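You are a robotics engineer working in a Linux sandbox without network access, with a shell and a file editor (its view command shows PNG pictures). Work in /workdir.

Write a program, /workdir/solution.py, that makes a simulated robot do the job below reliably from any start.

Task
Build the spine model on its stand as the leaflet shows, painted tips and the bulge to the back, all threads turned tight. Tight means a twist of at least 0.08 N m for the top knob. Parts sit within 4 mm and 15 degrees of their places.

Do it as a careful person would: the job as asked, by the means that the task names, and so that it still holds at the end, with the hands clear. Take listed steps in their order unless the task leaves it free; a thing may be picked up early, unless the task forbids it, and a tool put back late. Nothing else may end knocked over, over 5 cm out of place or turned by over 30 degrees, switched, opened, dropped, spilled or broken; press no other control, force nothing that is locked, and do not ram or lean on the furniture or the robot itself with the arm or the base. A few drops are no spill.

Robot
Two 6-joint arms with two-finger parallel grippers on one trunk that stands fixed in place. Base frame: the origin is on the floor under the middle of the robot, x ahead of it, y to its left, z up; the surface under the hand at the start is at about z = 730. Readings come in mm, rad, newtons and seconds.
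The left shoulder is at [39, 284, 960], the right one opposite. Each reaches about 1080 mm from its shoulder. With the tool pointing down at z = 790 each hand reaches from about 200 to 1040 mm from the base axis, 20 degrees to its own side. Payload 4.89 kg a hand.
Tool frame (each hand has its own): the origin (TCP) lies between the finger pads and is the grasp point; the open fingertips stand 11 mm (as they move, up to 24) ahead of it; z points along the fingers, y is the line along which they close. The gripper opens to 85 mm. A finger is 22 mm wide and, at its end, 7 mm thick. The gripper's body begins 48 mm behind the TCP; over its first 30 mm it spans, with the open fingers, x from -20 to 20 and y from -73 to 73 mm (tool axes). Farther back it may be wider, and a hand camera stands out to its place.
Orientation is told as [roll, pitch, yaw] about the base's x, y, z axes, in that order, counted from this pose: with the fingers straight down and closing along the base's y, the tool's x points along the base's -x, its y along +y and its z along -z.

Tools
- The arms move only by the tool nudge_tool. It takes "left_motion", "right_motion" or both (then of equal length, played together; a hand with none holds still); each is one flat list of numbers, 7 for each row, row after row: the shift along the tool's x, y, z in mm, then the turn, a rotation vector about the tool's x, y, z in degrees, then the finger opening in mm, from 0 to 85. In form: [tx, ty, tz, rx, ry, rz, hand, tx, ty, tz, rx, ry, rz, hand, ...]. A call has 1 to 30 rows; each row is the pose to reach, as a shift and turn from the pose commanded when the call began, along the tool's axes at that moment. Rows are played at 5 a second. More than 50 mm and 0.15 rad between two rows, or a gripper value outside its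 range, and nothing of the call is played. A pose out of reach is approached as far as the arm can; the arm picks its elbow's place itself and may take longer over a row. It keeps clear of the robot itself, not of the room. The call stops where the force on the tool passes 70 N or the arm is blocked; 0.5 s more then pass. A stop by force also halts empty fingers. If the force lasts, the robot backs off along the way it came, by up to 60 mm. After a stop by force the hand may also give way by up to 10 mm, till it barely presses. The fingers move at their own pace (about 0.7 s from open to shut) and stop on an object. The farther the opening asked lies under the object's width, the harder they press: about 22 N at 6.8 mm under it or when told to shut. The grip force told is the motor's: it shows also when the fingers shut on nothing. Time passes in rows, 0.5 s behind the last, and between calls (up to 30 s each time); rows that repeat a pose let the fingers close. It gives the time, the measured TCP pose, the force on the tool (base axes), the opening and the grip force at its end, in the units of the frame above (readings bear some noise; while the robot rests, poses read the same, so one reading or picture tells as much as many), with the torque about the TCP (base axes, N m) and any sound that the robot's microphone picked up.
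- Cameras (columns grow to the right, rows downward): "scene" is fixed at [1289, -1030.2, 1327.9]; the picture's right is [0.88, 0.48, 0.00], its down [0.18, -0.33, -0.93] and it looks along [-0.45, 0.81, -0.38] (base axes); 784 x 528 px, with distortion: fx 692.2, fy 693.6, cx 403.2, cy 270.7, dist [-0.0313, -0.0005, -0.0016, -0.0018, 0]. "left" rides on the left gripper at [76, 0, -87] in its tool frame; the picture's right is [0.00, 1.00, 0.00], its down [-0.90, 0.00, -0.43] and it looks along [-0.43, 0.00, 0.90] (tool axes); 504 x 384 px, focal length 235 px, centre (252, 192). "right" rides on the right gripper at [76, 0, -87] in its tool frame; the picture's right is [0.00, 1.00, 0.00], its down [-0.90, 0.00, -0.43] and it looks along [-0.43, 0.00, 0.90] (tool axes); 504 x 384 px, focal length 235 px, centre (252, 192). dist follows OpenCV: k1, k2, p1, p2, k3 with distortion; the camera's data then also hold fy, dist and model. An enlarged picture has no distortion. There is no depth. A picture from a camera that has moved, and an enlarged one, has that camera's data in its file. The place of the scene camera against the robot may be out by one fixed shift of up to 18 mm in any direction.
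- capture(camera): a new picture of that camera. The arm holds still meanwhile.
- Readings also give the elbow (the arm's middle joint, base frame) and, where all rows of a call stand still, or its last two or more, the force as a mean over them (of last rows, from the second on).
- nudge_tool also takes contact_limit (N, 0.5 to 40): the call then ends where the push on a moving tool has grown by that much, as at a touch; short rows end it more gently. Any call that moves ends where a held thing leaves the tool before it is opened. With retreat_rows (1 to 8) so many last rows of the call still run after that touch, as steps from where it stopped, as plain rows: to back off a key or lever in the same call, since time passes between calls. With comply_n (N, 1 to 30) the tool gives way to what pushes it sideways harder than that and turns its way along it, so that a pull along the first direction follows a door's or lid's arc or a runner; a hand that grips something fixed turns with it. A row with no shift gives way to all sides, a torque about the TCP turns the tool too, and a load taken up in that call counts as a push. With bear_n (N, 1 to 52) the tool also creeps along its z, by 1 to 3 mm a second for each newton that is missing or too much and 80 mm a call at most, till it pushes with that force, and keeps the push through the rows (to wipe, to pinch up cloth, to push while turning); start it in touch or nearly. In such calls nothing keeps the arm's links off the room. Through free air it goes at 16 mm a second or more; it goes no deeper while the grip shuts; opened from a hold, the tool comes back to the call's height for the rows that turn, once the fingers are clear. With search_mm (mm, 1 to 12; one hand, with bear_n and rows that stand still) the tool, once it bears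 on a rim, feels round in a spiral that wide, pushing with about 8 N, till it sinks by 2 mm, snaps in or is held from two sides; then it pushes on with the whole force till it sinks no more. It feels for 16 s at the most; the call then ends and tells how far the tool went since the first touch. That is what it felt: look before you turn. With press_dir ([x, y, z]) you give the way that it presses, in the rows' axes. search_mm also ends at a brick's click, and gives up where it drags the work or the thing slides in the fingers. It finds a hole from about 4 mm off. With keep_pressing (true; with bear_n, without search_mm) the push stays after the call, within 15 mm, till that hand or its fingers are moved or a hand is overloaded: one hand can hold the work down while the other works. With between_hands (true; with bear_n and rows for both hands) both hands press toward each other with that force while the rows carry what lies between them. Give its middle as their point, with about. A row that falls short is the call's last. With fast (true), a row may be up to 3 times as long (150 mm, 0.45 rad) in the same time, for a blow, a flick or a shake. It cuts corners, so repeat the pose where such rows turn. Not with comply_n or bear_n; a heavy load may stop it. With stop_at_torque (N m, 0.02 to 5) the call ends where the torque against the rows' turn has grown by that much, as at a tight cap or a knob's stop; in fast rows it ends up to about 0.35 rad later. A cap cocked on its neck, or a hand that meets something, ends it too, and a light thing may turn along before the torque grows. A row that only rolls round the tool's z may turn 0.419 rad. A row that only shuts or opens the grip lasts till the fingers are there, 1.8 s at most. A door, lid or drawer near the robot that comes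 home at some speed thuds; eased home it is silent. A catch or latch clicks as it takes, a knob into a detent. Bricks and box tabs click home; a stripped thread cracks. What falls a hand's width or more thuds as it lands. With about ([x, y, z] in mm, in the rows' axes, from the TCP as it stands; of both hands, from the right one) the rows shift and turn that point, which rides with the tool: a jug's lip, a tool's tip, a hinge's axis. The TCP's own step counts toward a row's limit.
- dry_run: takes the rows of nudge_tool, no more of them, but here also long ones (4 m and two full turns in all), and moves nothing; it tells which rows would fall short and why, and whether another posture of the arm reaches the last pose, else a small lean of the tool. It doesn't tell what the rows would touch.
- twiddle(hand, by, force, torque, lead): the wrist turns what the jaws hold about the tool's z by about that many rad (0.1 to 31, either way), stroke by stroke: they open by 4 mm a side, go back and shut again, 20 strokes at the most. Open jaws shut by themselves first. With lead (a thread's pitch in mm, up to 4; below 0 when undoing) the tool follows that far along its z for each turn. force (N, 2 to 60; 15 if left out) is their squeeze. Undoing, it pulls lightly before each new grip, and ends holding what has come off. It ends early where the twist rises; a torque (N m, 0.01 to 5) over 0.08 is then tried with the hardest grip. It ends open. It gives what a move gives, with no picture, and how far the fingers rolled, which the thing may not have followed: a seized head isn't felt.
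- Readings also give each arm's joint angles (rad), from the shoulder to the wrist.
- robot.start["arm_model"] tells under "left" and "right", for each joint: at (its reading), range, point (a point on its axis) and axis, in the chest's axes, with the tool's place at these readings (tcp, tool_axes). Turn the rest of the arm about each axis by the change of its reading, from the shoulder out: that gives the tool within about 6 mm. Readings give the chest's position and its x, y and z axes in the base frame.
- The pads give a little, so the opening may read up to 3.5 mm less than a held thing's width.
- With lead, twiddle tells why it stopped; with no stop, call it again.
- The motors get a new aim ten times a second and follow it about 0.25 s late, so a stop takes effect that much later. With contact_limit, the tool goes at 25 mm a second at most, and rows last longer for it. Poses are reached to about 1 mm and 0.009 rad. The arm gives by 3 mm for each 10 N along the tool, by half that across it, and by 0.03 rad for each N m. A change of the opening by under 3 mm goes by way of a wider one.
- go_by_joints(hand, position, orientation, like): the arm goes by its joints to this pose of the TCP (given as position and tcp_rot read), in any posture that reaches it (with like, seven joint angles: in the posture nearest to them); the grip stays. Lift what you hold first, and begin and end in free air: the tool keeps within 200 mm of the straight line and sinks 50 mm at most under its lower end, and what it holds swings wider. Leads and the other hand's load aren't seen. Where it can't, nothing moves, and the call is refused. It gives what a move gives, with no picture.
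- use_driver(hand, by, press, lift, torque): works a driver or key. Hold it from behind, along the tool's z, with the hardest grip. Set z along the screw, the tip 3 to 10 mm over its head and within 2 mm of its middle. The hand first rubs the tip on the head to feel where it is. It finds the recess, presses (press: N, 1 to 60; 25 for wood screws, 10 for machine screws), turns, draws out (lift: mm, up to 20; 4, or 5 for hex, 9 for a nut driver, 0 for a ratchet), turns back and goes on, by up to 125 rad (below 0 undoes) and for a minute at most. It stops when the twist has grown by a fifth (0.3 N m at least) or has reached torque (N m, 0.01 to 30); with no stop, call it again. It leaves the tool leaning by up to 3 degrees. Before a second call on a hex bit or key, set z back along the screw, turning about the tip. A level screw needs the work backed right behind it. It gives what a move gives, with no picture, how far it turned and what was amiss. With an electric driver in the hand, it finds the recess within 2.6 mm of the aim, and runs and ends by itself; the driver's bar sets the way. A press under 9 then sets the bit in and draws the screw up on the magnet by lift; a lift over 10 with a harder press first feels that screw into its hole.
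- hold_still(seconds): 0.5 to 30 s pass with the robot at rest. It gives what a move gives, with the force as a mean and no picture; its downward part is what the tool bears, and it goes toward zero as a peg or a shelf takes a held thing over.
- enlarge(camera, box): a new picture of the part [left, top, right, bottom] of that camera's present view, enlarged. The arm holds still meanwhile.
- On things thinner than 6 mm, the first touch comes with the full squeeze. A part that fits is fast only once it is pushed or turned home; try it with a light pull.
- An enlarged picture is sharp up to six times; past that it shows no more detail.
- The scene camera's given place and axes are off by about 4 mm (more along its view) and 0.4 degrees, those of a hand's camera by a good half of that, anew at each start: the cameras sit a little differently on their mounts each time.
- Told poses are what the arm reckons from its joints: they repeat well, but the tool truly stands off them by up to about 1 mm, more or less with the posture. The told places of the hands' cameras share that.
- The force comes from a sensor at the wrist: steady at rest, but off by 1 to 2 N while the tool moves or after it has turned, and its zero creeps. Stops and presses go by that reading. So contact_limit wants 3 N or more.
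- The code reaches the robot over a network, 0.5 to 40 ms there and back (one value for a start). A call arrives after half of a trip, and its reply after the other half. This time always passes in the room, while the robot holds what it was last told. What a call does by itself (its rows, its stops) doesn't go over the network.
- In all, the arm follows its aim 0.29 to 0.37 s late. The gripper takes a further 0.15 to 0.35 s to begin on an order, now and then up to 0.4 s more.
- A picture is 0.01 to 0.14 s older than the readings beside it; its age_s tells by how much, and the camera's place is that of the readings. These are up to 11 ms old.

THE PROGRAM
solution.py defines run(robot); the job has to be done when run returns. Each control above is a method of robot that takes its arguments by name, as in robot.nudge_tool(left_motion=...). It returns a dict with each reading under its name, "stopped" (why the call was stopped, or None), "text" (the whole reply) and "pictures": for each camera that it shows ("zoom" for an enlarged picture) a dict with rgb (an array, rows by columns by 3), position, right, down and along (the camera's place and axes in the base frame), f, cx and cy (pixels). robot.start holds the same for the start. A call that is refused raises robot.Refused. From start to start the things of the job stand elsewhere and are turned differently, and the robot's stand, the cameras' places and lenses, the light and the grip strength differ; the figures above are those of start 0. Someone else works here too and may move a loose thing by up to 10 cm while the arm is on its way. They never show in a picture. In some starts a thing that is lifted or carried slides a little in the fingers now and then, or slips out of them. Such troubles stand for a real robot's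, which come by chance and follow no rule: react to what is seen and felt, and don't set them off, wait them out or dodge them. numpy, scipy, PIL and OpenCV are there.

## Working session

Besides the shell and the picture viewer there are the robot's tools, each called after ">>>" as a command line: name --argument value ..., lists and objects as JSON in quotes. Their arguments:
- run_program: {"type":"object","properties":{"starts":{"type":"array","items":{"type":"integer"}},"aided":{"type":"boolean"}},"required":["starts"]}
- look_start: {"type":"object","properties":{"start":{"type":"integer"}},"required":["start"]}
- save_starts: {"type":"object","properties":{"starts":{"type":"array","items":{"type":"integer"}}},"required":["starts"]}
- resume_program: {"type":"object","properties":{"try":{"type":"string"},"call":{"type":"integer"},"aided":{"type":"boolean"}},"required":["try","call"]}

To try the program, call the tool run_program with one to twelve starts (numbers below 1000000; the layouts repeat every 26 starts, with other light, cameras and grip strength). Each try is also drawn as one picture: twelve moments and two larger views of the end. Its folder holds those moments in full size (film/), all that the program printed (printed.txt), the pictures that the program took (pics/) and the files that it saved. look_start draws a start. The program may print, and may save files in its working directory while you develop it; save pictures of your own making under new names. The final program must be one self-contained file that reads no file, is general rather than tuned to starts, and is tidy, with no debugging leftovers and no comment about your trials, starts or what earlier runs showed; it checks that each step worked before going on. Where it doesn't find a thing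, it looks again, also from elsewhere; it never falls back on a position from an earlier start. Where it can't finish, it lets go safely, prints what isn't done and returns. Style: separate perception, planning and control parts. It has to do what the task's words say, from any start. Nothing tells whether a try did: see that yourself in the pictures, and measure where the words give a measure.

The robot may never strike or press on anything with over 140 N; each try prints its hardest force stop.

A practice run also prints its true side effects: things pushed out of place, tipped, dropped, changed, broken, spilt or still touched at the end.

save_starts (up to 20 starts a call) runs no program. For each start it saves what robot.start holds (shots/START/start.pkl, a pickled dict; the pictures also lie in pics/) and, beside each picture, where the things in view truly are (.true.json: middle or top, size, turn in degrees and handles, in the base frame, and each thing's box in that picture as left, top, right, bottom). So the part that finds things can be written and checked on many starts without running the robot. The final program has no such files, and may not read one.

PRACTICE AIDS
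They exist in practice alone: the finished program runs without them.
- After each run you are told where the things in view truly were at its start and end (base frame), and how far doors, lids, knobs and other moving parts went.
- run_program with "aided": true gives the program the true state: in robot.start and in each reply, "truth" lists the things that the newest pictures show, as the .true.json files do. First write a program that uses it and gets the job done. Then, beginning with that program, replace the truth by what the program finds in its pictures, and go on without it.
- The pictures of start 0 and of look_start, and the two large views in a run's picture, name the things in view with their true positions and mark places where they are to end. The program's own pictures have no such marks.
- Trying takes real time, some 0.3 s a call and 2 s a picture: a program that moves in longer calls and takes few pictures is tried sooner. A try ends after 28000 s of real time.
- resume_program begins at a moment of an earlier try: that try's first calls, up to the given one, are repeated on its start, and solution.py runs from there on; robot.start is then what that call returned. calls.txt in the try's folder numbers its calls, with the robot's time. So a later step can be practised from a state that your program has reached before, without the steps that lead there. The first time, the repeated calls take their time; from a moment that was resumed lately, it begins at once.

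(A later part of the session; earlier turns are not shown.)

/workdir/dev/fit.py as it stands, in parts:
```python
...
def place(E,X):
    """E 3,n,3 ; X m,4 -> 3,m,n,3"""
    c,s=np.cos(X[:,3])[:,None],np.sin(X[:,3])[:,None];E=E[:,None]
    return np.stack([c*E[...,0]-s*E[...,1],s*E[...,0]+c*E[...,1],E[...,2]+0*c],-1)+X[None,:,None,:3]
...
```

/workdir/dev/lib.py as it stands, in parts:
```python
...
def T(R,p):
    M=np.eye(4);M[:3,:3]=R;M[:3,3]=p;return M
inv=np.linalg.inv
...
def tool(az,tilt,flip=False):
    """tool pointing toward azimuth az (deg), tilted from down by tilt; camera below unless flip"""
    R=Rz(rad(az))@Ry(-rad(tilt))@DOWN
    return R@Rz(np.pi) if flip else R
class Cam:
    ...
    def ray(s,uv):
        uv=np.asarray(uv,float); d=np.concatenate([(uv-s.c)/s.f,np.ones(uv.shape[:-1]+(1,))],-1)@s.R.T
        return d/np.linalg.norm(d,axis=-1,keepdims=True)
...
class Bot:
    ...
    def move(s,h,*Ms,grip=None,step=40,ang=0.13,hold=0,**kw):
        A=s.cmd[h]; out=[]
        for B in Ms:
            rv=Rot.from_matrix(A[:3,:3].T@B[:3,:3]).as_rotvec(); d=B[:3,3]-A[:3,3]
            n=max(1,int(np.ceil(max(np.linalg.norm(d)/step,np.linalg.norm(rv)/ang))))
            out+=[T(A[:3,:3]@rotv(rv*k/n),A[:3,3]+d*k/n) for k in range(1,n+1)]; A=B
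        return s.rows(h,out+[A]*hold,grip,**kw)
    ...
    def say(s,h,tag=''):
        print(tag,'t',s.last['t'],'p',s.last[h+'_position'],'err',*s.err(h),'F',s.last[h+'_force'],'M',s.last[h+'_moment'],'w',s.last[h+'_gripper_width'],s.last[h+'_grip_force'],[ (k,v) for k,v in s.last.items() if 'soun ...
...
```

>>> run_program --starts '[13,25,16]' --aided true

```text
start 13: the program ran to its end; ended at 37 s after 60 calls; force stops 0; side effects: none; picture: runs/007_start13/film.png
truly, at the start (base frame, mm): large disc middle [735.0, -197.0, 735.0], turned -51.0 degrees; red marked vertebra middle [720.0, 95.0, 745.0], turned 44.0 degrees; bulging disc middle [1039.0, -172.0, 735.0], turned -45.0 degrees; orange marked vertebra middle [524.0, 26.0, 745.0], turned 94.0 degrees; large disc middle [941.0, -281.0, 735.0], turned 80.0 degrees; yellow marked vertebra middle [664.0, -122.0, 744.0], turned 72.0 degrees; large disc middle [694.0, -274.0, 735.0], turned -85.0 degrees; green marked vertebra middle [810.0, 300.0, 744.0], turned -52.0 degrees; large disc middle [787.0, -320.0, 735.0], turned -41.0 degrees; teal marked vertebra middle [835.0, 168.0, 743.0], turned -114.0 degrees; small disc middle [851.0, -355.0, 734.0], turned 128.0 degrees; blue marked vertebra middle [611.0, -30.0, 742.0], turned -42.0 degrees; small disc middle [1037.0, -81.0, 734.0], turned 33.0 degrees; purple marked vertebra middle [619.0, 157.0, 741.0], turned -53.0 degrees; small disc middle [960.0, -132.0, 734.0], turned -106.0 degrees; top knob middle [831.0, -199.0, 737.0], turned 138.0 degrees
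truly, at the end (base frame, mm): large disc middle [735.0, -197.0, 735.0], turned -51.0 degrees; red marked vertebra middle [720.0, 95.0, 745.0], turned 44.0 degrees; bulging disc middle [1039.0, -172.0, 735.0], turned -45.0 degrees; orange marked vertebra middle [524.0, 26.0, 745.0], turned 94.0 degrees; large disc middle [941.0, -281.0, 735.0], turned 80.0 degrees; yellow marked vertebra middle [664.0, -122.0, 744.0], turned 72.0 degrees; large disc middle [694.0, -274.0, 735.0], turned -85.0 degrees; green marked vertebra middle [810.0, 300.0, 744.0], turned -52.0 degrees; large disc middle [787.0, -320.0, 735.0], turned -41.0 degrees; teal marked vertebra middle [835.0, 168.0, 743.0], turned -114.0 degrees; small disc middle [851.0, -355.0, 734.0], turned 128.0 degrees; blue marked vertebra middle [611.0, -30.0, 742.0], turned -42.0 degrees; small disc middle [1037.0, -81.0, 734.0], turned 33.0 degrees; purple marked vertebra middle [619.0, 157.0, 741.0], turned -53.0 degrees; small disc middle [960.0, -132.0, 734.0], turned -106.0 degrees; top knob middle [831.0, -199.0, 737.0], turned 138.0 degrees

start 25: the program ran to its end; ended at 38 s after 60 calls; force stops 0; side effects: none; picture: runs/007_start25/film.png
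truly, at the start (base frame, mm): large disc middle [1076.0, -181.0, 735.0], turned 173.0 degrees; red marked vertebra middle [642.0, 76.0, 745.0], turned -123.0 degrees; bulging disc middle [970.0, -144.0, 735.0], turned 177.0 degrees; orange marked vertebra middle [435.0, 40.0, 745.0], turned -53.0 degrees; large disc middle [734.0, -280.0, 735.0], turned 163.0 degrees; yellow marked vertebra middle [572.0, -144.0, 744.0], turned -37.0 degrees; large disc middle [670.0, -182.0, 735.0], turned -58.0 degrees; green marked vertebra middle [607.0, 229.0, 744.0], turned -135.0 degrees; large disc middle [901.0, -74.0, 735.0], turned 137.0 degrees; teal marked vertebra middle [714.0, 173.0, 743.0], turned -164.0 degrees; small disc middle [845.0, -131.0, 734.0], turned -101.0 degrees; blue marked vertebra middle [536.0, -42.0, 742.0], turned -43.0 degrees; small disc middle [914.0, -190.0, 734.0], turned -22.0 degrees; purple marked vertebra middle [493.0, 155.0, 741.0], turned 179.0 degrees; small disc middle [956.0, -286.0, 734.0], turned 129.0 degrees; top knob middle [820.0, 94.0, 737.0], turned 164.0 degrees
truly, at the end (base frame, mm): large disc middle [1076.0, -181.0, 735.0], turned 173.0 degrees; red marked vertebra middle [642.0, 76.0, 745.0], turned -123.0 degrees; bulging disc middle [970.0, -144.0, 735.0], turned 177.0 degrees; orange marked vertebra middle [435.0, 40.0, 745.0], turned -53.0 degrees; large disc middle [734.0, -280.0, 735.0], turned 163.0 degrees; yellow marked vertebra middle [572.0, -144.0, 744.0], turned -37.0 degrees; large disc middle [670.0, -182.0, 735.0], turned -58.0 degrees; green marked vertebra middle [607.0, 229.0, 744.0], turned -135.0 degrees; large disc middle [901.0, -74.0, 735.0], turned 137.0 degrees; teal marked vertebra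 middle [714.0, 173.0, 743.0], turned -164.0 degrees; small disc middle [845.0, -131.0, 734.0], turned -101.0 degrees; blue marked vertebra middle [536.0, -42.0, 742.0], turned -43.0 degrees; small disc middle [914.0, -190.0, 734.0], turned -22.0 degrees; purple marked vertebra middle [493.0, 155.0, 741.0], turned 179.0 degrees; small disc middle [956.0, -286.0, 734.0], turned 129.0 degrees; top knob middle [820.0, 94.0, 737.0], turned 164.0 degrees

start 16: the program ran to its end; ended at 37 s after 60 calls; force stops 0; side effects: none; picture: runs/007_start16/film.png
truly, at the start (base frame, mm): large disc middle [786.0, -154.0, 735.0], turned 95.0 degrees; red marked vertebra middle [463.0, -38.0, 745.0], turned 74.0 degrees; bulging disc middle [911.0, 31.0, 735.0], turned 157.0 degrees; orange marked vertebra middle [338.0, -136.0, 745.0], turned -4.0 degrees; large disc middle [733.0, -34.0, 735.0], turned 96.0 degrees; yellow marked vertebra middle [670.0, -133.0, 744.0], turned 94.0 degrees; large disc middle [746.0, 134.0, 735.0], turned -160.0 degrees; green marked vertebra middle [336.0, 164.0, 744.0], turned 1.0 degrees; large disc middle [673.0, 183.0, 735.0], turned -171.0 degrees; teal marked vertebra middle [455.0, 112.0, 743.0], turned 156.0 degrees; small disc middle [989.0, -7.0, 734.0], turned 157.0 degrees; blue marked vertebra middle [532.0, -150.0, 742.0], turned -101.0 degrees; small disc middle [569.0, 177.0, 734.0], turned 152.0 degrees; purple marked vertebra middle [340.0, 62.0, 741.0], turned -9.0 degrees; small disc middle [851.0, 183.0, 734.0], turned -157.0 degrees; top knob middle [802.0, -34.0, 737.0], turned 156.0 degrees
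truly, at the end (base frame, mm): large disc middle [786.0, -154.0, 735.0], turned 95.0 degrees; red marked vertebra middle [463.0, -38.0, 745.0], turned 74.0 degrees; bulging disc middle [911.0, 31.0, 735.0], turned 157.0 degrees; orange marked vertebra middle [338.0, -136.0, 745.0], turned -4.0 degrees; large disc middle [733.0, -34.0, 735.0], turned 96.0 degrees; yellow marked vertebra middle [670.0, -133.0, 744.0], turned 94.0 degrees; large disc middle [746.0, 134.0, 735.0], turned -160.0 degrees; green marked vertebra middle [336.0, 164.0, 744.0], turned 1.0 degrees; large disc middle [673.0, 183.0, 735.0], turned -171.0 degrees; teal marked vertebra middle [455.0, 112.0, 743.0], turned 156.0 degrees; small disc middle [989.0, -7.0, 734.0], turned 157.0 degrees; blue marked vertebra middle [532.0, -150.0, 742.0], turned -101.0 degrees; small disc middle [569.0, 177.0, 734.0], turned 152.0 degrees; purple marked vertebra middle [340.0, 62.0, 741.0], turned -9.0 degrees; small disc middle [851.0, 183.0, 734.0], turned -157.0 degrees; top knob middle [802.0, -34.0, 737.0], turned 156.0 degrees
```

>>> save_starts --starts '[28,29,30,31,32,33,34,35,36,37,38,39,40,41,42,43,44,45,46,47]'

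```text
shots/28: start.pkl, pics/000_scene.true.json, pics/000_right.true.json, pics/000_left.true.json
shots/29: start.pkl, pics/000_scene.true.json, pics/000_right.true.json, pics/000_left.true.json
shots/30: start.pkl, pics/000_scene.true.json, pics/000_right.true.json, pics/000_left.true.json
shots/31: start.pkl, pics/000_scene.true.json, pics/000_right.true.json, pics/000_left.true.json
shots/32: start.pkl, pics/000_scene.true.json, pics/000_right.true.json, pics/000_left.true.json
shots/33: start.pkl, pics/000_scene.true.json, pics/000_right.true.json, pics/000_left.true.json
shots/34: start.pkl, pics/000_scene.true.json, pics/000_right.true.json, pics/000_left.true.json
shots/35: start.pkl, pics/000_scene.true.json, pics/000_right.true.json, pics/000_left.true.json
shots/36: start.pkl, pics/000_scene.true.json, pics/000_right.true.json, pics/000_left.true.json
shots/37: start.pkl, pics/000_scene.true.json, pics/000_right.true.json, pics/000_left.true.json
shots/38: start.pkl, pics/000_scene.true.json, pics/000_right.true.json, pics/000_left.true.json
shots/39: start.pkl, pics/000_scene.true.json, pics/000_right.true.json, pics/000_left.true.json
shots/40: start.pkl, pics/000_scene.true.json, pics/000_right.true.json, pics/000_left.true.json
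shots/41: start.pkl, pics/000_scene.true.json, pics/000_right.true.json, pics/000_left.true.json
shots/42: start.pkl, pics/000_scene.true.json, pics/000_right.true.json, pics/000_left.true.json
shots/43: start.pkl, pics/000_scene.true.json, pics/000_right.true.json, pics/000_left.true.json
shots/44: start.pkl, pics/000_scene.true.json, pics/000_right.true.json, pics/000_left.true.json
shots/45: start.pkl, pics/000_scene.true.json, pics/000_right.true.json, pics/000_left.true.json
shots/46: start.pkl, pics/000_scene.true.json, pics/000_right.true.json, pics/000_left.true.json
shots/47: start.pkl, pics/000_scene.true.json, pics/000_right.true.json, pics/000_left.true.json
```

```bash
cd /workdir && cat > dev/stereo.py <<'E'
from fit import *
def free_mask():
    m=np.full((384,504),255,np.uint8)
    P=np.array([[0,262],[90,262],[140,218],[178,218],[180,262],[150,330],[175,342],[252,335],[252,384],[0,384]])
    cv2.fillPoly(m,[P],0);cv2.fillPoly(m,[P*[-1,1]+[504,0]],0);return m
def detail(c):
    g=np.log(c.rgb.astype(np.float32).mean(-1)+25)
    return cv2.GaussianBlur(g,(0,0),.9)-cv2.GaussianBlur(g,(0,0),3)
def sweep(c,others,hs=np.r_[np.arange(-800,-40,40),np.arange(-40,100,5),np.arange(100,330,3.5)]):
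    box=lambda a:cv2.boxFilter(a,-1,(7,7))
    A=detail(c);AA=box(A*A);fm=free_mask()
    K=lambda c:np.array([[c.f,0,c.c[0]],[0,c.f,c.c[1]],[0,0,1]])
    def Hm(c,z): return K(c)@c.R.T@np.c_[[1,0,0],[0,1,0],np.array([0,0,z])-c.p]
    Bs=[detail(o)*(fm>0) for o in others]
    S=[]
    for h in hs:
        s=[]
        for o,B in zip(others,Bs):
            W=cv2.warpPerspective(B,Hm(c,730+h)@inv(Hm(o,730+h)),(504,384))
            s.append(2*box(A*W)/(AA+box(W*W)+1e-5))
        S.append(np.min(s,0))
    S=np.array(S);k=S.argmax(0);best=S.max(0);H=hs[k]
    second=np.where(abs(np.arange(len(hs))[:,None,None]-k)>5,S,-1).max(0)
    ok=(best>.85)&(best>second+.12)&(fm>0)&(abs(A)>.012)&(A*A>.5*AA)
    v,u=np.nonzero(ok);d=c.ray(np.c_[u,v]);return c.p+d*((730+H[ok]-c.p[2])/d[:,2])[:,None]
if __name__=='__main__':
    import time
    from mont import mont
    ims=[];tops=[]
    for s in(13,25,16):
        D=pickle.load(open(f'runs/007_start{s}/D.pkl','rb'));t=time.time()
        P=np.vstack([sweep(D[h,k][2],[D[h,k-1][2],D[h,k+1][2]]) for h in('left','right') for k in range(1,6)]);print(time.time()-t,len(P))
        im=np.zeros((640,600,3),np.uint8);P=P[P[:,2]>700];P=P[np.argsort(P[:,2])]
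        col=cv2.applyColorMap(np.clip((P[:,2]-730)*.8,0,255).astype(np.uint8)[:,None],cv2.COLORMAP_JET)[:,0];col[P[:,2]<741]=90
        u=((P[:,0]-100)/2).astype(int);v=((640-P[:,1])/2).astype(int);ok=(u>=0)&(u<600)&(v>=0)&(v<640);im[v[ok],u[ok]]=col[ok]
        for t in D['truth']: cv2.circle(im,(int((t['centre'][0]-100)/2),int((640-t['centre'][1])/2)),int(t['size'][0]/4)+3,(255,255,255))
        ims.append(im);tops.append(D['right',5][2].rgb[:,:,::-1].copy())
    cv2.imwrite('view/a.png',np.vstack([np.hstack(ims),np.pad(np.hstack(tops),((0,0),(0,288),(0,0)))]))
E
python3 dev/stereo.py
```

```text
6.501514911651611 253389
6.775278568267822 200860
8.796675443649292 230330
```

View /workdir/view/a.png

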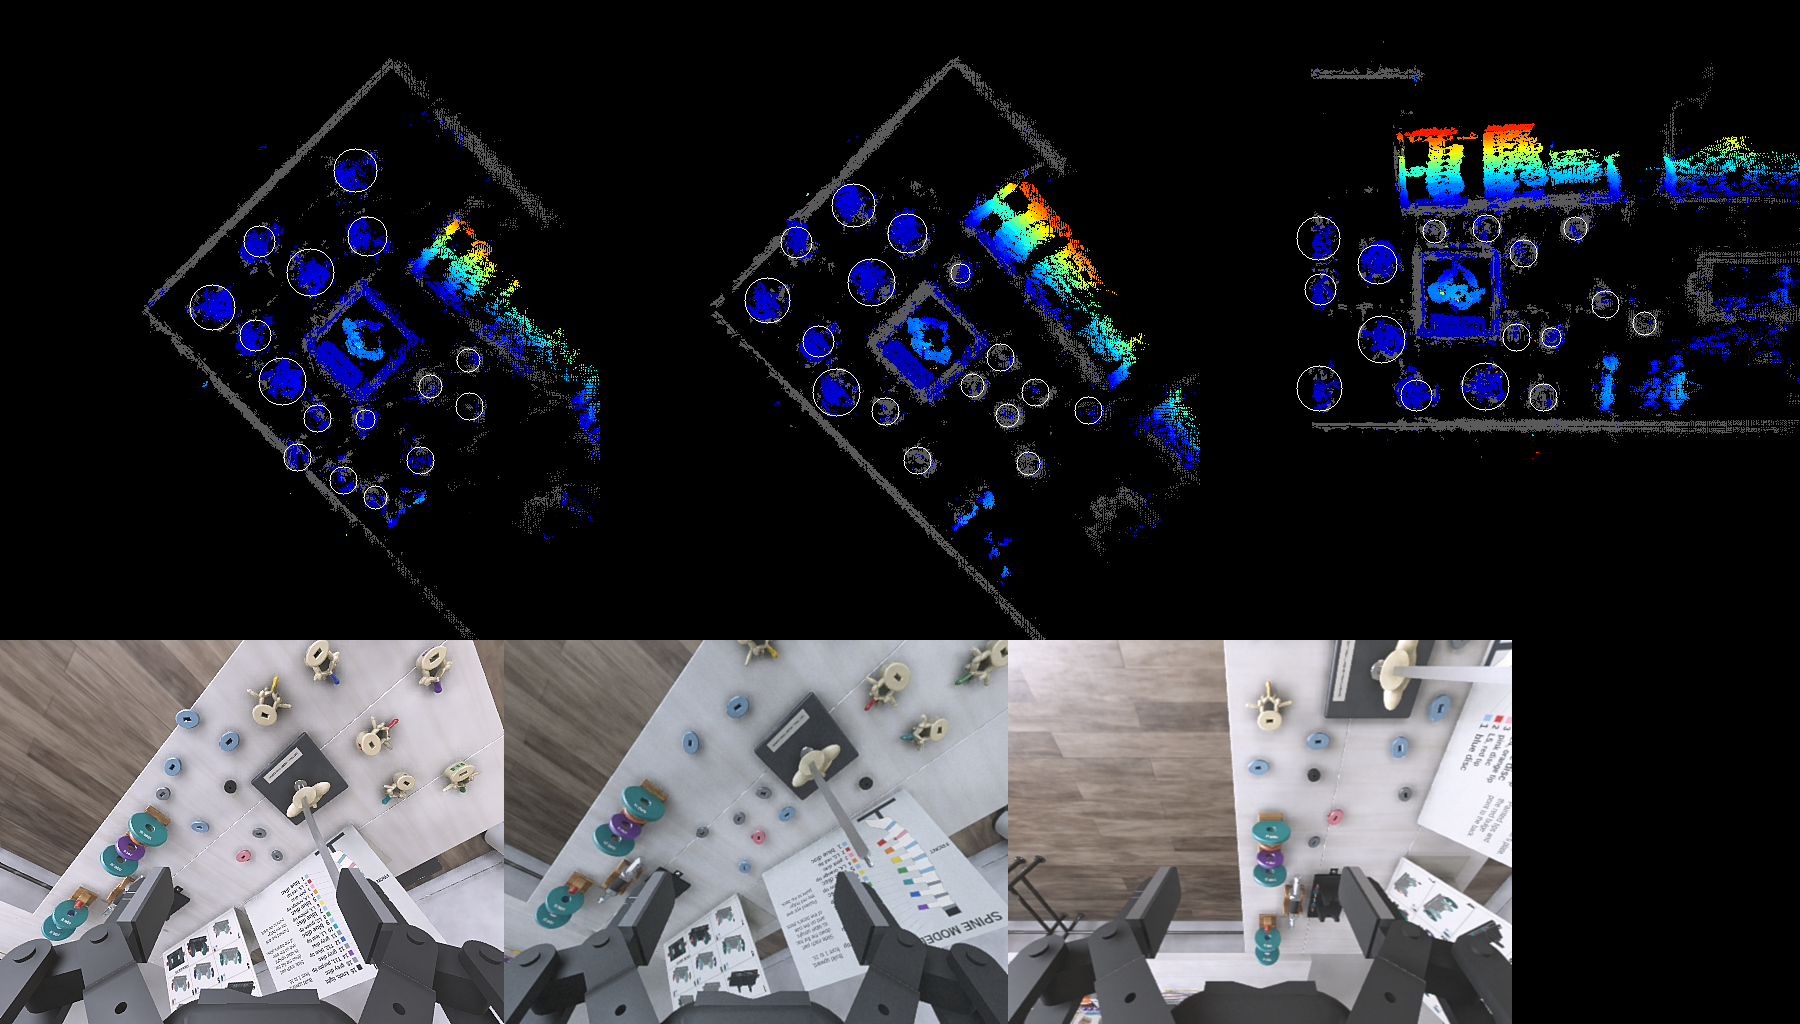

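```bash
cd /workdir && mkdir -p src && cat > src/a_kit.py <<'E'
"""Builds the spine model on its stand.

Both hand cameras survey the table. Each part is then gripped from its front with the hand leaning
back, so that the bar passes in front of the gripper, is guided down the bar to its seat and let go.
A part that cannot be gripped that way where it lies is first moved, by either hand, to a free spot.
Last, the knob is screwed down.

Units are mm, rad, N and N m. A frame is a 4 x 4 matrix. The frame of a part has its origin in the
middle of the underside, x to the back and z up. A stance is a tool pose with a level closing line:
[x, y, z, heading, lean], the fingers pointing toward `heading`, `lean` away from straight down.
"""
import itertools
from dataclasses import dataclass, field

import cv2
import numpy as np
from scipy import ndimage
from scipy.spatial import ConvexHull
from scipy.spatial.transform import Rotation

# ======================================================================================================
# Geometry
# ======================================================================================================

DEG = np.pi / 180
TABLE_Z = 730.0
HANDS = ("left", "right")
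SIDE = {"left": 1, "right": -1}
FINGERS_DOWN = np.diag([-1.0, 1.0, -1.0, 1.0])


def frame(x=0.0, y=0.0, z=0.0, yaw=0.0, pitch=0.0):
    """The frame at (x, y, z), turned about z and then about its own y. Arrays give arrays of frames."""
    x, y, z, yaw, pitch = np.broadcast_arrays(x, y, z, yaw, pitch)
    c, s, cp, sp, zero = np.cos(yaw), np.sin(yaw), np.cos(pitch), np.sin(pitch), np.zeros(x.shape)
    rows = [[c * cp, -s, c * sp, x], [s * cp, c, s * sp, y], [-sp, zero, cp, z], [zero, zero, zero, zero + 1]]
    return np.moveaxis(np.array(rows, float), (0, 1), (-2, -1))


def frame_of(axes, position):
    result = np.eye(4)
    result[:3, :3], result[:3, 3] = axes, position
    return result


def apply(frames, points):
    """Points (n x 3) given in a frame, or in each of several, as seen from outside."""
    return np.asarray(points, float) @ np.swapaxes(frames[..., :3, :3], -1, -2) + frames[..., None, :3, 3]


def point_in(one_frame, x=0.0, y=0.0, z=0.0):
    return apply(one_frame, [[x, y, z]])[0]


def inverse(frames):
    return np.linalg.inv(frames)


def unit(vectors):
    vectors = np.asarray(vectors, float)
    return vectors / np.maximum(np.linalg.norm(vectors, axis=-1, keepdims=True), 1e-12)


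def wrap(angle):
    return (angle + np.pi) % (2 * np.pi) - np.pi


def yaw_of(frames):
    return np.arctan2(-frames[..., 0, 1], frames[..., 1, 1])


def tool_frame(stances):
    x, y, z, heading, lean = np.moveaxis(np.asarray(stances, float), -1, 0)
    return frame(x, y, z, heading, -lean) @ FINGERS_DOWN


def stance_of(tools):
    lean = np.arctan2(-tools[..., 2, 0], -tools[..., 2, 2])
    return np.stack([tools[..., 0, 3], tools[..., 1, 3], tools[..., 2, 3], yaw_of(tools), lean], -1)


def raised(frames, by):
    return frame(z=by) @ frames


def turn_between(a, b):
    """The rotation vector, in the axes of frame a, that turns a into b."""
    return Rotation.from_matrix(a[:3, :3].T @ b[:3, :3]).as_rotvec()


def blend(a, b, share):
    turn = Rotation.from_rotvec(turn_between(a, b) * share).as_matrix()
    return frame_of(a[:3, :3] @ turn, a[:3, 3] + share * (b[:3, 3] - a[:3, 3]))


def distance(a, b):
    return float(np.linalg.norm(a[:3, 3] - b[:3, 3]))


# ======================================================================================================
# The kit
# ======================================================================================================

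@dataclass(frozen=True)
class Kind:
    name: str
    finish: str             # the colour of its top face
    depth: float            # of the round body, front to back
    width: float
    height: float
    rim: float              # by how much the top face stands back from the outline
    symmetry: int = 1       # how many turns about z leave it as it was
    wedge: float = 0.0      # by how much the top face slopes to the back
    tip_hue: float = None   # of a vertebra's painted tip

    @property
    def is_vertebra(self):
        return self.tip_hue is not None

    @property
    def middle(self):
        """The frame halfway along the slot, with z along it."""
        return frame(pitch=self.wedge / 2) @ frame(z=self.height / 2)

    @property
    def top(self):
        return self.middle @ frame(z=self.height / 2, pitch=self.wedge / 2)


BLUE_DISC = Kind("blue disc", "blue", 32, 45, 10, 1.55, symmetry=2)
PINK_DISC = Kind("pink disc", "pink", 32, 45, 10, 1.55)
GREY_DISC = Kind("grey disc", "grey", 28, 37, 8, 1.3, symmetry=2)
KNOB = Kind("knob", "black", 27, 27, 15, 0, symmetry=12)
L5 = Kind("L5 (red tip)", "bone", 35, 50, 27, 0.6, wedge=8 * DEG, tip_hue=0 * DEG)
L4 = Kind("L4 (orange tip)", "bone", 35, 48, 27, 0.6, wedge=7 * DEG, tip_hue=21 * DEG)
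L3 = Kind("L3 (yellow tip)", "bone", 34, 46, 27, 0.6, wedge=6 * DEG, tip_hue=47 * DEG)
L2 = Kind("L2 (green tip)", "bone", 33, 44, 26, 0.6, wedge=4 * DEG, tip_hue=125 * DEG)
L1 = Kind("L1 (teal tip)", "bone", 32, 42, 25, 0.6, wedge=-1 * DEG, tip_hue=180 * DEG)
T12 = Kind("T12 (blue tip)", "bone", 30, 40, 23, 0.6, wedge=-4 * DEG, tip_hue=222 * DEG)
T11 = Kind("T11 (purple tip)", "bone", 29, 38, 21, 0.6, wedge=-4 * DEG, tip_hue=270 * DEG)
VERTEBRAE = (L5, L4, L3, L2, L1, T12, T11)
LEAFLET = (BLUE_DISC, L5, PINK_DISC, L4, BLUE_DISC, L3, BLUE_DISC, L2, BLUE_DISC, L1,
           GREY_DISC, T12, GREY_DISC, T11, GREY_DISC, KNOB)

SLOT = (3.0, 6.3)           # half sizes
SLOT_CHAMFER = 1.3
TIP_BEHIND_BODY = 37.0      # from the back of a vertebra's body to the middle of its painted tip
BAR = (2.25, 5.5)           # half sizes
STUD_RADIUS = 2.3
STUD_LENGTH = 12.0
STAND_HEIGHT = 344.0        # the stand's frame lies at the tip of its stud, with x to the back
BASE = (80.0, 75.0)         # half sizes
BASE_TOP = frame(x=3.0, z=14.5 - STAND_HEIGHT)
NAME_PLATE = (10.2, 45.2)   # half sizes
NAME_PLATE_AT = frame(x=-56.0, z=14.5 - STAND_HEIGHT)


def seat_depth(step):
    """How far down the bar, from the tip of the stud, the underside of a leaflet step's part ends up."""
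    return STUD_LENGTH + sum(kind.height for kind in LEAFLET[step:-1])


def bar_frame(depth):
    """The bar's cross-section at a depth, in the stand's frame. It bends as the wedges of the stack do."""
    section, reached = frame(z=-min(depth, STUD_LENGTH)), STUD_LENGTH
    for kind in LEAFLET[-2::-1]:
        length = np.clip(depth - reached, 0, kind.height)
        half_bend = frame(pitch=-kind.wedge * length / kind.height / 2)
        section = section @ half_bend @ frame(z=-length) @ half_bend
        reached += kind.height
    return section @ frame(z=-max(depth - reached, 0))


def on_bar(kind, depth):
    """The frame of a part whose underside is at a depth on the bar (above it, if that is negative)."""
    return bar_frame(depth - kind.height / 2) @ inverse(kind.middle)


@dataclass(eq=False)
class Part:
    kind: Kind
    pose: np.ndarray
    score: float = 0.0      # how well the pictures bear it out


E
cat > src/b_perception.py <<'E'
# ======================================================================================================
# Perception
# ======================================================================================================

PAD_HALF_WIDTH = 11.0
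OPEN_PAD_TIP = 11.0
OPEN_PAD_Y = 42.6
FINGER_OUTLINE = np.array([[0, 262], [90, 262], [140, 218], [178, 218], [180, 262], [150, 330],
                           [175, 342], [252, 335], [252, 384], [0, 384]])   # pixels; mirrored on the right


class Picture:
    """A pinhole picture together with the frame of the camera that took it."""

    def __init__(self, data, camera):
        self.rgb = np.asarray(data["rgb"], np.uint8)
        self.log = np.log(self.rgb.astype(np.float32) + 25)
        self.camera = camera
        self.eye = camera[:3, 3]
        self.focal = float(data["f"])
        self.centre = np.array([data["cx"], data["cy"]], float) - 0.5
        self.size = np.array(self.rgb.shape[1::-1])
        self._slopes = {}

    def project(self, points):
        local = (np.asarray(points, float) - self.eye) @ self.camera[:3, :3]
        return local[..., :2] / np.maximum(local[..., 2:], 1.0) * self.focal + self.centre

    def on_level(self, pixels, z):
        """Where the rays through pixels reach the height z."""
        across = (np.asarray(pixels, float) - self.centre) / self.focal
        rays = np.concatenate([across, np.ones_like(across[..., :1])], -1) @ self.camera[:3, :3].T
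        return self.eye + rays * ((z - self.eye[2]) / np.minimum(rays[..., 2], -0.05))[..., None]

    def shows(self, points):
        pixels = self.project(points)
        return ((pixels >= 0) & (pixels <= self.size - 1)).all(-1)

    def colours(self, points):
        return sample(self.rgb, self.project(points)).astype(float)

    def slopes(self, sigma):
        """The picture's gradients along columns and rows, scaled to the height of a step."""
        sigma = max(0.8, round(sigma * 2) / 2)
        if sigma not in self._slopes:
            smooth = cv2.GaussianBlur(self.log, (0, 0), sigma) * np.float32(sigma * 2.5 / 8)
            self._slopes[sigma] = cv2.Sobel(smooth, -1, 1, 0), cv2.Sobel(smooth, -1, 0, 1)
        return self._slopes[sigma]

    def homography(self, z):
        """From (x, y) on the level z to pixels."""
        lens = np.array([[self.focal, 0, self.centre[0]], [0, self.focal, self.centre[1]], [0, 0, 1]])
        return lens @ self.camera[:3, :3].T @ np.column_stack([np.eye(3)[:, :2], [0, 0, z] - self.eye])

    def from_above(self, image, z, corner, shape, cell):
        """An image of this picture redrawn on the level z, with columns along x and rows along y."""
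        grid = np.array([[cell, 0, corner[0]], [0, cell, corner[1]], [0, 0, 1]])
        return cv2.warpPerspective(image, self.homography(z) @ grid, tuple(int(n) for n in shape),
                                   flags=cv2.INTER_LINEAR | cv2.WARP_INVERSE_MAP)

    def clear_of_fingers(self):
        """Which pixels of a full picture the open gripper leaves free."""
        mask = np.ones(self.rgb.shape[:2], np.uint8)
        for outline in (FINGER_OUTLINE, FINGER_OUTLINE * [-1, 1] + [self.size[0], 0]):
            cv2.fillPoly(mask, [outline.astype(np.int32)], 0)
        return mask


def sample(image, pixels):
    grid = pixels.astype(np.float32).reshape(-1, pixels.shape[-2], 2)
    values = cv2.remap(image, grid, None, cv2.INTER_LINEAR)
    return values.reshape(pixels.shape[:-1] + image.shape[2:])


def disc_kernel(size):
    return cv2.getStructuringElement(cv2.MORPH_ELLIPSE, (size, size))


# ---- Fitting outlines --------------------------------------------------------------------------------
# An outline is a 3 x n x 3 array: points on an edge, the same a little way along it, and a little outside.

def line(start, end, outward, spacing=0.5):
    start, end = np.asarray(start, float), np.asarray(end, float)
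    count = max(2, int(np.linalg.norm(end - start) / spacing))
    points = start + (end - start) * ((np.arange(count) + 0.5) / count)[:, None]
    return np.stack([points, points + 0.1 * unit(end - start), points + 0.1 * unit(outward)])


def polygon(corners, spacing=0.5):
    corners = np.asarray(corners, float)
    sides = zip(corners, np.roll(corners, 1, 0))
    return np.concatenate([line(a, b, (a + b) / 2 - corners.mean(0), spacing) for a, b in sides], 1)


def rectangle(half_x, half_y, z=0.0, spacing=0.5):
    return polygon([[half_x, half_y, z], [-half_x, half_y, z], [-half_x, -half_y, z], [half_x, -half_y, z]],
                   spacing)


def ring(half_x, half_y, count, phase=0.0):
    angles = phase + np.arange(count) * 2 * np.pi / count
    return np.stack([half_x * np.cos(angles), half_y * np.sin(angles), np.zeros(count)], -1)


def ellipse(half_x, half_y, count=80):
    points = ring(half_x, half_y, count)
    return np.stack([points, ring(half_x, half_y, count, 0.005), 1.01 * points])


def edge_support(picture, outline, dark_inside, poses, blur):
    """For each pose and outline point: how clearly (up to 1) the picture shows an edge there."""
    on, along, outside = (picture.project(apply(poses, points)) for points in outline)
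    normal = unit((along - on)[..., ::-1] * [1, -1])
    normal *= np.sign(((outside - on) * normal).sum(-1))[..., None]
    away = np.linalg.norm(apply(poses[0], outline[0]).mean(0) - picture.eye)
    by_column, by_row = picture.slopes(blur * picture.focal / away)
    step = sample(by_column, on) * normal[..., :1] + sample(by_row, on) * normal[..., 1:]
    step = dark_inside * step.mean(-1) if dark_inside else np.sqrt((step ** 2).mean(-1))
    return step / (np.abs(step) + 0.15)


def fit(evidence, guess, span, blur, steps=9, rounds=6):
    """The pose near a guess at which outlines lie best on edges, and its mean support.

    evidence: (picture, outline, dark_inside) triples; dark_inside is 1, -1, or 0 where it is not known.
    span: how far to search in x, y, z, yaw and pitch, along the axes of the guess.
    """
    span, best, support = np.array(span, float), np.zeros(len(span)), 0.0
    for _ in range(rounds):
        axes = [np.linspace(-reach, reach, steps) if reach else [0.0] for reach in span]
        trials = best + np.array(list(itertools.product(*axes)))
        poses = guess @ frame(*trials.T)
        scores = np.concatenate([edge_support(*term, poses, blur) for term in evidence], -1).mean(-1)
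        best, support = trials[scores.argmax()], float(scores.max())
        span, blur, steps = span * 2.2 / (steps - 1), max(blur / 2, 0.08), 5
    return guess @ frame(*best), support


# ---- The hand cameras --------------------------------------------------------------------------------

def pad_outline(side):
    """The edges of an open finger's pad that stand against the background, in the tool's frame."""
    y, tip = side * OPEN_PAD_Y, OPEN_PAD_TIP
    return np.concatenate([line([-6, y, tip], [6, y, tip], [0, 0, 1], 0.8),
                           line([-PAD_HALF_WIDTH, y, tip - 26], [-PAD_HALF_WIDTH, y, tip - 6], [-1, 0, 0], 1.3)], 1)


def mount_correction(pad_pictures):
    """The shift, in the tool's frame, that puts a camera where its (side, picture) views of the pads say."""
    evidence = [(picture, pad_outline(side), 1) for side, picture in pad_pictures]
    seen_at, support = fit(evidence, np.eye(4), [7, 7, 7], 0.6, steps=15, rounds=7)
    return inverse(seen_at) if support > 0.3 else np.eye(4)


# ---- The table and what stands on it -----------------------------------------------------------------

MAP_CORNER = np.array([140.0, -800.0])
MAP_SIZE = np.array([1200.0, 1600.0])
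SWEEP_HEIGHTS = np.r_[np.arange(-800, -60, 60), np.arange(-60, 120, 6), np.arange(120, 330, 4)]


def fine_detail(picture):
    return cv2.GaussianBlur(picture.log, (0, 0), 0.8) - cv2.GaussianBlur(picture.log, (0, 0), 2.5)


def edge_points(picture, neighbours):
    """Points in space on the edges in a picture, by matching it with its neighbours level by level."""
    def window(a, b):
        return cv2.boxFilter(cv2.transform(a * b, np.ones((1, 3), np.float32) / 3), -1, (5, 5))

    detail = fine_detail(picture)
    energy = window(detail, detail)
    others = [(other, fine_detail(other) * other.clear_of_fingers()[..., None]) for other in neighbours]
    match = np.ones((len(SWEEP_HEIGHTS),) + energy.shape, np.float32)
    for level, z in enumerate(TABLE_Z + SWEEP_HEIGHTS):
        for other, image in others:
            moved = cv2.warpPerspective(image, picture.homography(z) @ inverse(other.homography(z)),
                                        energy.shape[::-1])
            likeness = 2 * window(detail, moved) / (energy + window(moved, moved) + 1e-5)
            match[level] = np.minimum(match[level], likeness)
    levels, best = match.argmax(0), match.max(0)
    match[np.abs(np.arange(len(match), dtype=np.int16)[:, None, None] - levels.astype(np.int16)) <= 8] = -1
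    strength = (detail ** 2).mean(-1)
    sure = (best > 0.85) & (best > match.max(0) + 0.15) & (strength > np.maximum(0.6 * energy, 0.012 ** 2))
    rows, columns = np.nonzero(sure & (picture.clear_of_fingers() > 0))
    return picture.on_level(np.column_stack([columns, rows]), TABLE_Z + SWEEP_HEIGHTS[levels[rows, columns]])


def well_supported(points, cell, least):
    """The points that share a cube of the given size with enough others."""
    _, index, counts = np.unique(np.floor(points / cell) @ [1e6, 1e3, 1], return_inverse=True, return_counts=True)
    return points[counts[index] >= least]


def table_outline(points):
    level = points[(np.abs(points[:, 2] - TABLE_Z) < 8) & (points[:, 0] > MAP_CORNER[0])]
    return cv2.convexHull(well_supported(level * [1, 1, 0], 20, 25)[:, :2].astype(np.float32))[:, 0]


def standing_things(points, stand, parts):
    """Point clusters of all that rises from the table, the kit left out."""
    inside = ((points[:, :2] > MAP_CORNER) & (points[:, :2] < MAP_CORNER + MAP_SIZE)).all(1)
    points = points[inside & (points[:, 2] > TABLE_Z + 20)]
    keep = (np.abs(apply(inverse(stand @ BASE_TOP), points)[:, :2]) > np.add(BASE, 12)).any(1)
    for part in parts:
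        middle, reach = (point_in(part.pose, x=22), 62) if part.kind.is_vertebra else (point_in(part.pose), 34)
        keep &= (np.linalg.norm(points[:, :2] - middle[:2], axis=1) > reach) | (points[:, 2] > TABLE_Z + 55)
    points = well_supported(points[keep], 14, 6)
    cells = tuple(((points[:, :2] - MAP_CORNER) / 10).astype(int).T)
    occupied = np.zeros((MAP_SIZE / 10).astype(int), np.uint8)
    occupied[cells] = 1
    count, labels = cv2.connectedComponents(cv2.dilate(occupied, np.ones((3, 3), np.uint8)))
    clusters = [points[labels[cells] == label] for label in range(1, count)]
    return [cluster for cluster in clusters if len(cluster) >= 40]


# ---- The stand ---------------------------------------------------------------------------------------

def rough_stand(pictures):
    """The stand's frame to a few mm, from the dark base and its light name plate in full pictures."""
    cell, z = 4.0, TABLE_Z + STAND_HEIGHT + BASE_TOP[2, 3]
    total = seen = 0.0
    for picture in pictures:
        free = picture.clear_of_fingers().astype(np.float32)
        shade = picture.log.mean(-1)
        shade = (shade - np.percentile(shade[free > 0], 85)).astype(np.float32) * free
        total = total + picture.from_above(shade, z, MAP_CORNER, MAP_SIZE / cell, cell)
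        seen = seen + picture.from_above(free, z, MAP_CORNER, MAP_SIZE / cell, cell)
    mosaic = (total / np.maximum(seen, 1)).astype(np.float32)
    offsets = np.arange(-32, 33) * cell
    grid = np.stack([*np.meshgrid(offsets, offsets), np.zeros((65, 65))], -1)
    found = []
    for yaw in np.arange(0, 360, 5) * DEG:
        local = apply(frame(yaw=-yaw), grid)[..., :2]
        off_base = (np.abs(local - BASE_TOP[:2, 3]) - BASE).max(-1)
        off_plate = (np.abs(local - NAME_PLATE_AT[:2, 3]) - NAME_PLATE).max(-1)
        zones = [(off_base > -25) & (off_base < 0) & (off_plate > 0), (off_base > 0) & (off_base < 16), off_plate < 0]
        base, around, plate = (cv2.filter2D(mosaic, -1, zone / zone.sum()) for zone in zones)
        contrast = np.maximum(around - base, 0) * np.maximum(plate - base, 0)
        row, column = np.unravel_index(contrast.argmax(), contrast.shape)
        found.append((contrast.max(), *(MAP_CORNER + cell * np.array([column, row])), yaw))
    contrast, x, y, yaw = max(found)
    return frame(x, y, TABLE_Z + STAND_HEIGHT, yaw) if contrast > 0.06 else None


def fit_base(picture, guess):
    plate = apply(NAME_PLATE_AT, rectangle(*NAME_PLATE, spacing=1.5))
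    stand, support = fit([(picture, plate, -1)], guess, [14, 14, 0, 8 * DEG], 2.0, steps=13)
    return stand if support > 0.4 else None


def stud_outline(stand, eye):
    """The silhouette of the stud and of the end of the bar, as seen from a place."""
    toward = unit(apply(inverse(stand), [eye])[0] * [1, 1, 0])
    across = np.cross([0, 0, 1], toward)
    edges = []
    for side in (across, -across):
        corner = np.append(np.where(side[:2] < 0, -1, 1) * BAR, 0)
        edges.append(line(STUD_RADIUS * side - [0, 0, 11], STUD_RADIUS * side - [0, 0, 1], side))
        edges.append(line(corner + point_in(bar_frame(17)), corner + point_in(bar_frame(30)), side))
    tip = ellipse(STUD_RADIUS - 0.5, STUD_RADIUS - 0.5, 40)
    return np.concatenate(edges + [tip[:, tip[0] @ toward < -0.7]], 1)


def fit_stud(pictures, guess):
    evidence = [(picture, stud_outline(guess, picture.eye), 0) for picture in pictures]
    stand, support = fit(evidence, guess, [6, 6, 4], 0.4, steps=19)
    return stand if support > 0.24 else None


# ---- The parts ---------------------------------------------------------------------------------------

FINISHES = {        # log colour against the table: brightness, red over green, blue over green
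    "bone": (0.05, 0.04, -0.19), "blue": (-0.13, -0.19, 0.17), "pink": (-0.22, 0.34, 0.06),
    "grey": (-0.45, -0.04, 0.06), "black": (-0.95, -0.03, 0.03)}
FINISH_SPREAD = np.array([0.22, 0.07, 0.07])
LEAST_SUPPORT = 0.27


def top_outlines(kind):
    """(outline, dark_inside) pairs of a part's top face, in the part's frame."""
    if kind is KNOB:
        radius = kind.width / 2 / np.cos(np.pi / kind.symmetry)
        outlines = [(polygon(ring(radius, radius, kind.symmetry, np.pi / kind.symmetry), 0.8), 1)]
    else:
        outlines = [(rectangle(*SLOT, -SLOT_CHAMFER, 0.8), 1), (rectangle(*np.add(SLOT, SLOT_CHAMFER), 0, 1.2), 0),
                    (ellipse(kind.depth / 2 - kind.rim, kind.width / 2 - kind.rim, 64), 0)]
    return [(apply(kind.top, outline), dark_inside) for outline, dark_inside in outlines]


def fit_part(picture, kind, guess, reach=3.0, turn=12 * DEG, rounds=6):
    evidence = [(picture, *outline) for outline in top_outlines(kind)]
    return Part(kind, *fit(evidence, guess, [reach, reach, 0, turn], reach / 5, steps=7, rounds=rounds))


def table_colour(picture, spot):
    """The colour of the bare table around a spot."""
    around = np.concatenate([ring(radius, radius, 60) for radius in (32, 42, 52, 62)]) + spot
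    colours = picture.colours(around)[picture.shows(around)]
    if len(colours) < 20:
        colours = picture.rgb[::8, ::8].reshape(-1, 3).astype(float)
    lightness = colours.min(1)
    return np.median(colours[lightness >= np.percentile(lightness, 60)], 0) + 1


def finish_at(picture, spot, white):
    """The finish of the plain face around a spot, or None."""
    face = np.log(picture.colours(ring(10.3, 10.3, 48) + spot) + 25) - np.log(white + 25)
    red, green, blue = np.median(face, 0)
    tone = np.array([(red + green + blue) / 3, red - green, blue - green])
    miss, finish = min((np.linalg.norm((tone - ideal) / FINISH_SPREAD), name) for name, ideal in FINISHES.items())
    low, high = np.percentile(face.mean(1), [15, 85])
    return finish if miss < 2.8 and high - low < 0.3 else None


def paint_at(picture, spot, white, radius):
    """The share of strongly coloured pixels around a spot, and their hue."""
    patch = np.concatenate([ring(r, r, 12) for r in np.linspace(0.5, radius, 5)]) + spot
    colours = (picture.colours(patch) / white).astype(np.float32)
    hue, saturation, value = cv2.cvtColor(colours[None], cv2.COLOR_RGB2HSV)[0].T
    could_be_bone = (hue > 15) & (hue < 70)
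    painted = (saturation > np.where(could_be_bone, 0.48, 0.3)) & (value > 0.2)
    return painted.mean(), np.angle((painted * saturation * np.exp(1j * hue * DEG)).sum())


def lying_at(picture, kind, pixel, yaw, level):
    """The frame of a part that lies on a level with the middle of its top face at a pixel."""
    top = picture.on_level(pixel, level + kind.top[2, 3])
    return frame(top[0], top[1], level, yaw) @ frame(x=-kind.top[0, 3])


def name_vertebra(picture, pixel, yaw, level, white):
    """Which vertebra has its slot at a pixel, and which way its tip points; None if no tip shows."""
    options = []
    for kind, turn in itertools.product(VERTEBRAE, (yaw, yaw + np.pi)):
        pose = lying_at(picture, kind, pixel, turn, level)
        share, hue = paint_at(picture, point_in(pose, kind.depth / 2 + TIP_BEHIND_BODY, 0, 11), white, 6)
        if share > 0.2:
            options.append((abs(wrap(hue - kind.tip_hue)) - 0.2 * share, kind, pose))
    return min(options, key=lambda option: option[0])[1:] if options else None


def bulge_to_back(picture, pose):
    """The pink disc's frame, or the same turned half round: whichever has the red bulge at its back."""
    def redness(option):
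        colours = picture.colours(apply(option, ring(1.5, 3, 12) + [PINK_DISC.depth / 2 + 2.5, 0, 7.5])) + 25
        return np.mean(np.log(colours[:, 0] / colours[:, 1]) + np.log(colours[:, 0] / colours[:, 2]))
    return max((pose, pose @ frame(yaw=np.pi)), key=redness)


def identify(picture, pixel, level):
    """The part whose top face is centred on a pixel, or None."""
    spot = picture.on_level(pixel, level + 10)
    white = table_colour(picture, spot)
    finish = finish_at(picture, spot, white)
    if finish is None:
        return None
    kind = L2 if finish == "bone" else next(kind for kind in LEAFLET if kind.finish == finish)
    poses = np.array([lying_at(picture, kind, pixel, yaw, level) for yaw in np.arange(0, 180, 10) * DEG])
    support = sum(edge_support(picture, *outline, poses, 1.0).sum(-1) for outline in top_outlines(kind))
    pose = fit_part(picture, kind, poses[support.argmax()], rounds=2).pose
    if kind.is_vertebra:
        named = name_vertebra(picture, picture.project(point_in(pose @ kind.top)), yaw_of(pose), level, white)
        if named is None:
            return None
        kind, pose = named
    if kind is PINK_DISC:
        pose = bulge_to_back(picture, pose)
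    part = fit_part(picture, kind, pose, 2.0, (15 if kind is KNOB else 8) * DEG)
    return part if is_whole(picture, part) else None


def is_whole(picture, part):
    """Whether the picture shows a part's slot, and its outline all the way round."""
    supports = [edge_support(picture, *outline, part.pose[None], 0.5)[0] for outline in top_outlines(part.kind)]
    weakest_side = min(side.mean() for side in np.array_split(supports[-1], 6))
    if part.kind is KNOB:
        return weakest_side > -0.05 and supports[0].mean() > 0.4
    return part.score > LEAST_SUPPORT and supports[0].mean() > 0.3 and weakest_side > 0.1


def dark_spots(picture, level):
    """The pixels of dark spots as small as a slot or as large as the knob."""
    z = level + 10
    corners = picture.on_level(picture.size * [[0, 0], [0, 1], [1, 0], [1, 1]], z)[:, :2]
    low, high = np.maximum(corners.min(0), MAP_CORNER), np.minimum(corners.max(0), MAP_CORNER + MAP_SIZE)
    if (high - low).min() < 20:
        return []
    millimetre = picture.focal / np.linalg.norm(picture.on_level(picture.size / 2, z) - picture.eye)
    shade = cv2.GaussianBlur(picture.log.mean(-1), (0, 0), max(0.6 * millimetre, 0.5))
    shade = picture.from_above(shade, z, low, high - low, 1.0)
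    inside = cv2.erode((shade > 3).astype(np.uint8), disc_kernel(25)) > 0
    spots = []
    for size, depth, smallest, largest in ((13, 0.2, 25, 190), (41, 0.6, 400, 1200)):
        dark = cv2.morphologyEx(shade, cv2.MORPH_BLACKHAT, disc_kernel(size)) > depth
        dark = cv2.morphologyEx(dark.astype(np.uint8), cv2.MORPH_OPEN, disc_kernel(size // 4))
        _, _, stats, centres = cv2.connectedComponentsWithStats(dark)
        spots += [[*(low + centre), z] for area, centre in zip(stats[1:, cv2.CC_STAT_AREA], centres[1:])
                  if smallest <= area <= largest and inside[int(centre[1]), int(centre[0])]]
    return [picture.project(spot) for spot in spots]


def find_parts(picture, level=TABLE_Z):
    parts = [identify(picture, pixel, level) for pixel in dark_spots(picture, level)]
    return [part for part in parts if part is not None]


E
cat > dev/build.sh <<'E'
#!/bin/bash
# joins src/*.py into dev/main.py
cd /workdir && cat src/*.py > dev/main.py && python3 -m py_compile dev/main.py
E
chmod +x dev/build.sh; dev/build.sh
cat > solution.py <<'E'
import sys; sys.path.insert(0,'/workdir/dev')
from lib import *
def run(robot):
    b=Bot(robot); D={'truth':robot.start['truth']}
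    def up(h,z=1150):
        M=b.cmd[h].copy();M[2,3]=z;return M
    for h,s in(('left',1),('right',-1)): b.move(h,up(h),T(tool(0,0),[450,s*430,1150]))
    for h,s in(('left',1),('right',-1)):
        for k,(x,y,t) in enumerate([(400,200,-5),(600,130,0),(770,170,15),(750,400,10)]):
            for j,(dx,dy) in enumerate([(-40,0),(0,40),(0,0)]):
                b.move(h,T(tool(0,t),[x+dx,s*(y+dy),1150]),hold=2)
                D[h,k,j]=robot.capture(camera=h)['pictures'][h]
            for j,box in enumerate([[20,0,290,206],[214,0,484,206]]): D[h,k,'tile',j]=robot.enlarge(camera=h,box=box)['pictures']['zoom']
            if k<3:
                for f,box in((-1,[100,215,200,315]),(1,[304,215,404,315])): D[h,k,'finger',f]=(robot.enlarge(camera=h,box=box)['pictures']['zoom'],b.pose(h))
        b.move(h,T(tool(0,0),[450,s*430,1150]))
    pickle.dump(D,open('D.pkl','wb'))
E
python3 - <<'E'
import sys; sys.path.insert(0,'dev')
from main import *
g=np.array([[1054,-0.03],[1049,-0.15],[1039,-0.48],[1029,-1.1],[1019,-2.2],[1009,-3.3],[999,-4.6],[989,-6.0],[979,-7.55],[969,-9.1],[959,-10.6],[949,-12.15],[939,-13.35],[929,-14.3],[919,-15.0],[909,-15.6],[899,-15.75],[879,-15.4],[869,-14.65],[859,-13.6],[849,-12.15],[839,-10.2],[829,-8.0],[819,-5.5],[815,-4.4]])
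P=np.array([bar_frame(d)[:3,3] for d in range(270,0,-1)])
print((np.interp(g[:,0]-1074,P[:,2],P[:,0])-g[:,1]).round(2), seat_depth(0), bar_frame(257)[:3,3])
E
```

```text
[0.03 0.11 0.11 0.09 0.43 0.49 0.46 0.45 0.52 0.52 0.43 0.55 0.6  0.64
 0.51 0.62 0.67 0.8  0.81 0.98 0.94 0.72 0.8  1.08 1.13] 262.0 [  -4.37405429    0.         -255.15206651]
```

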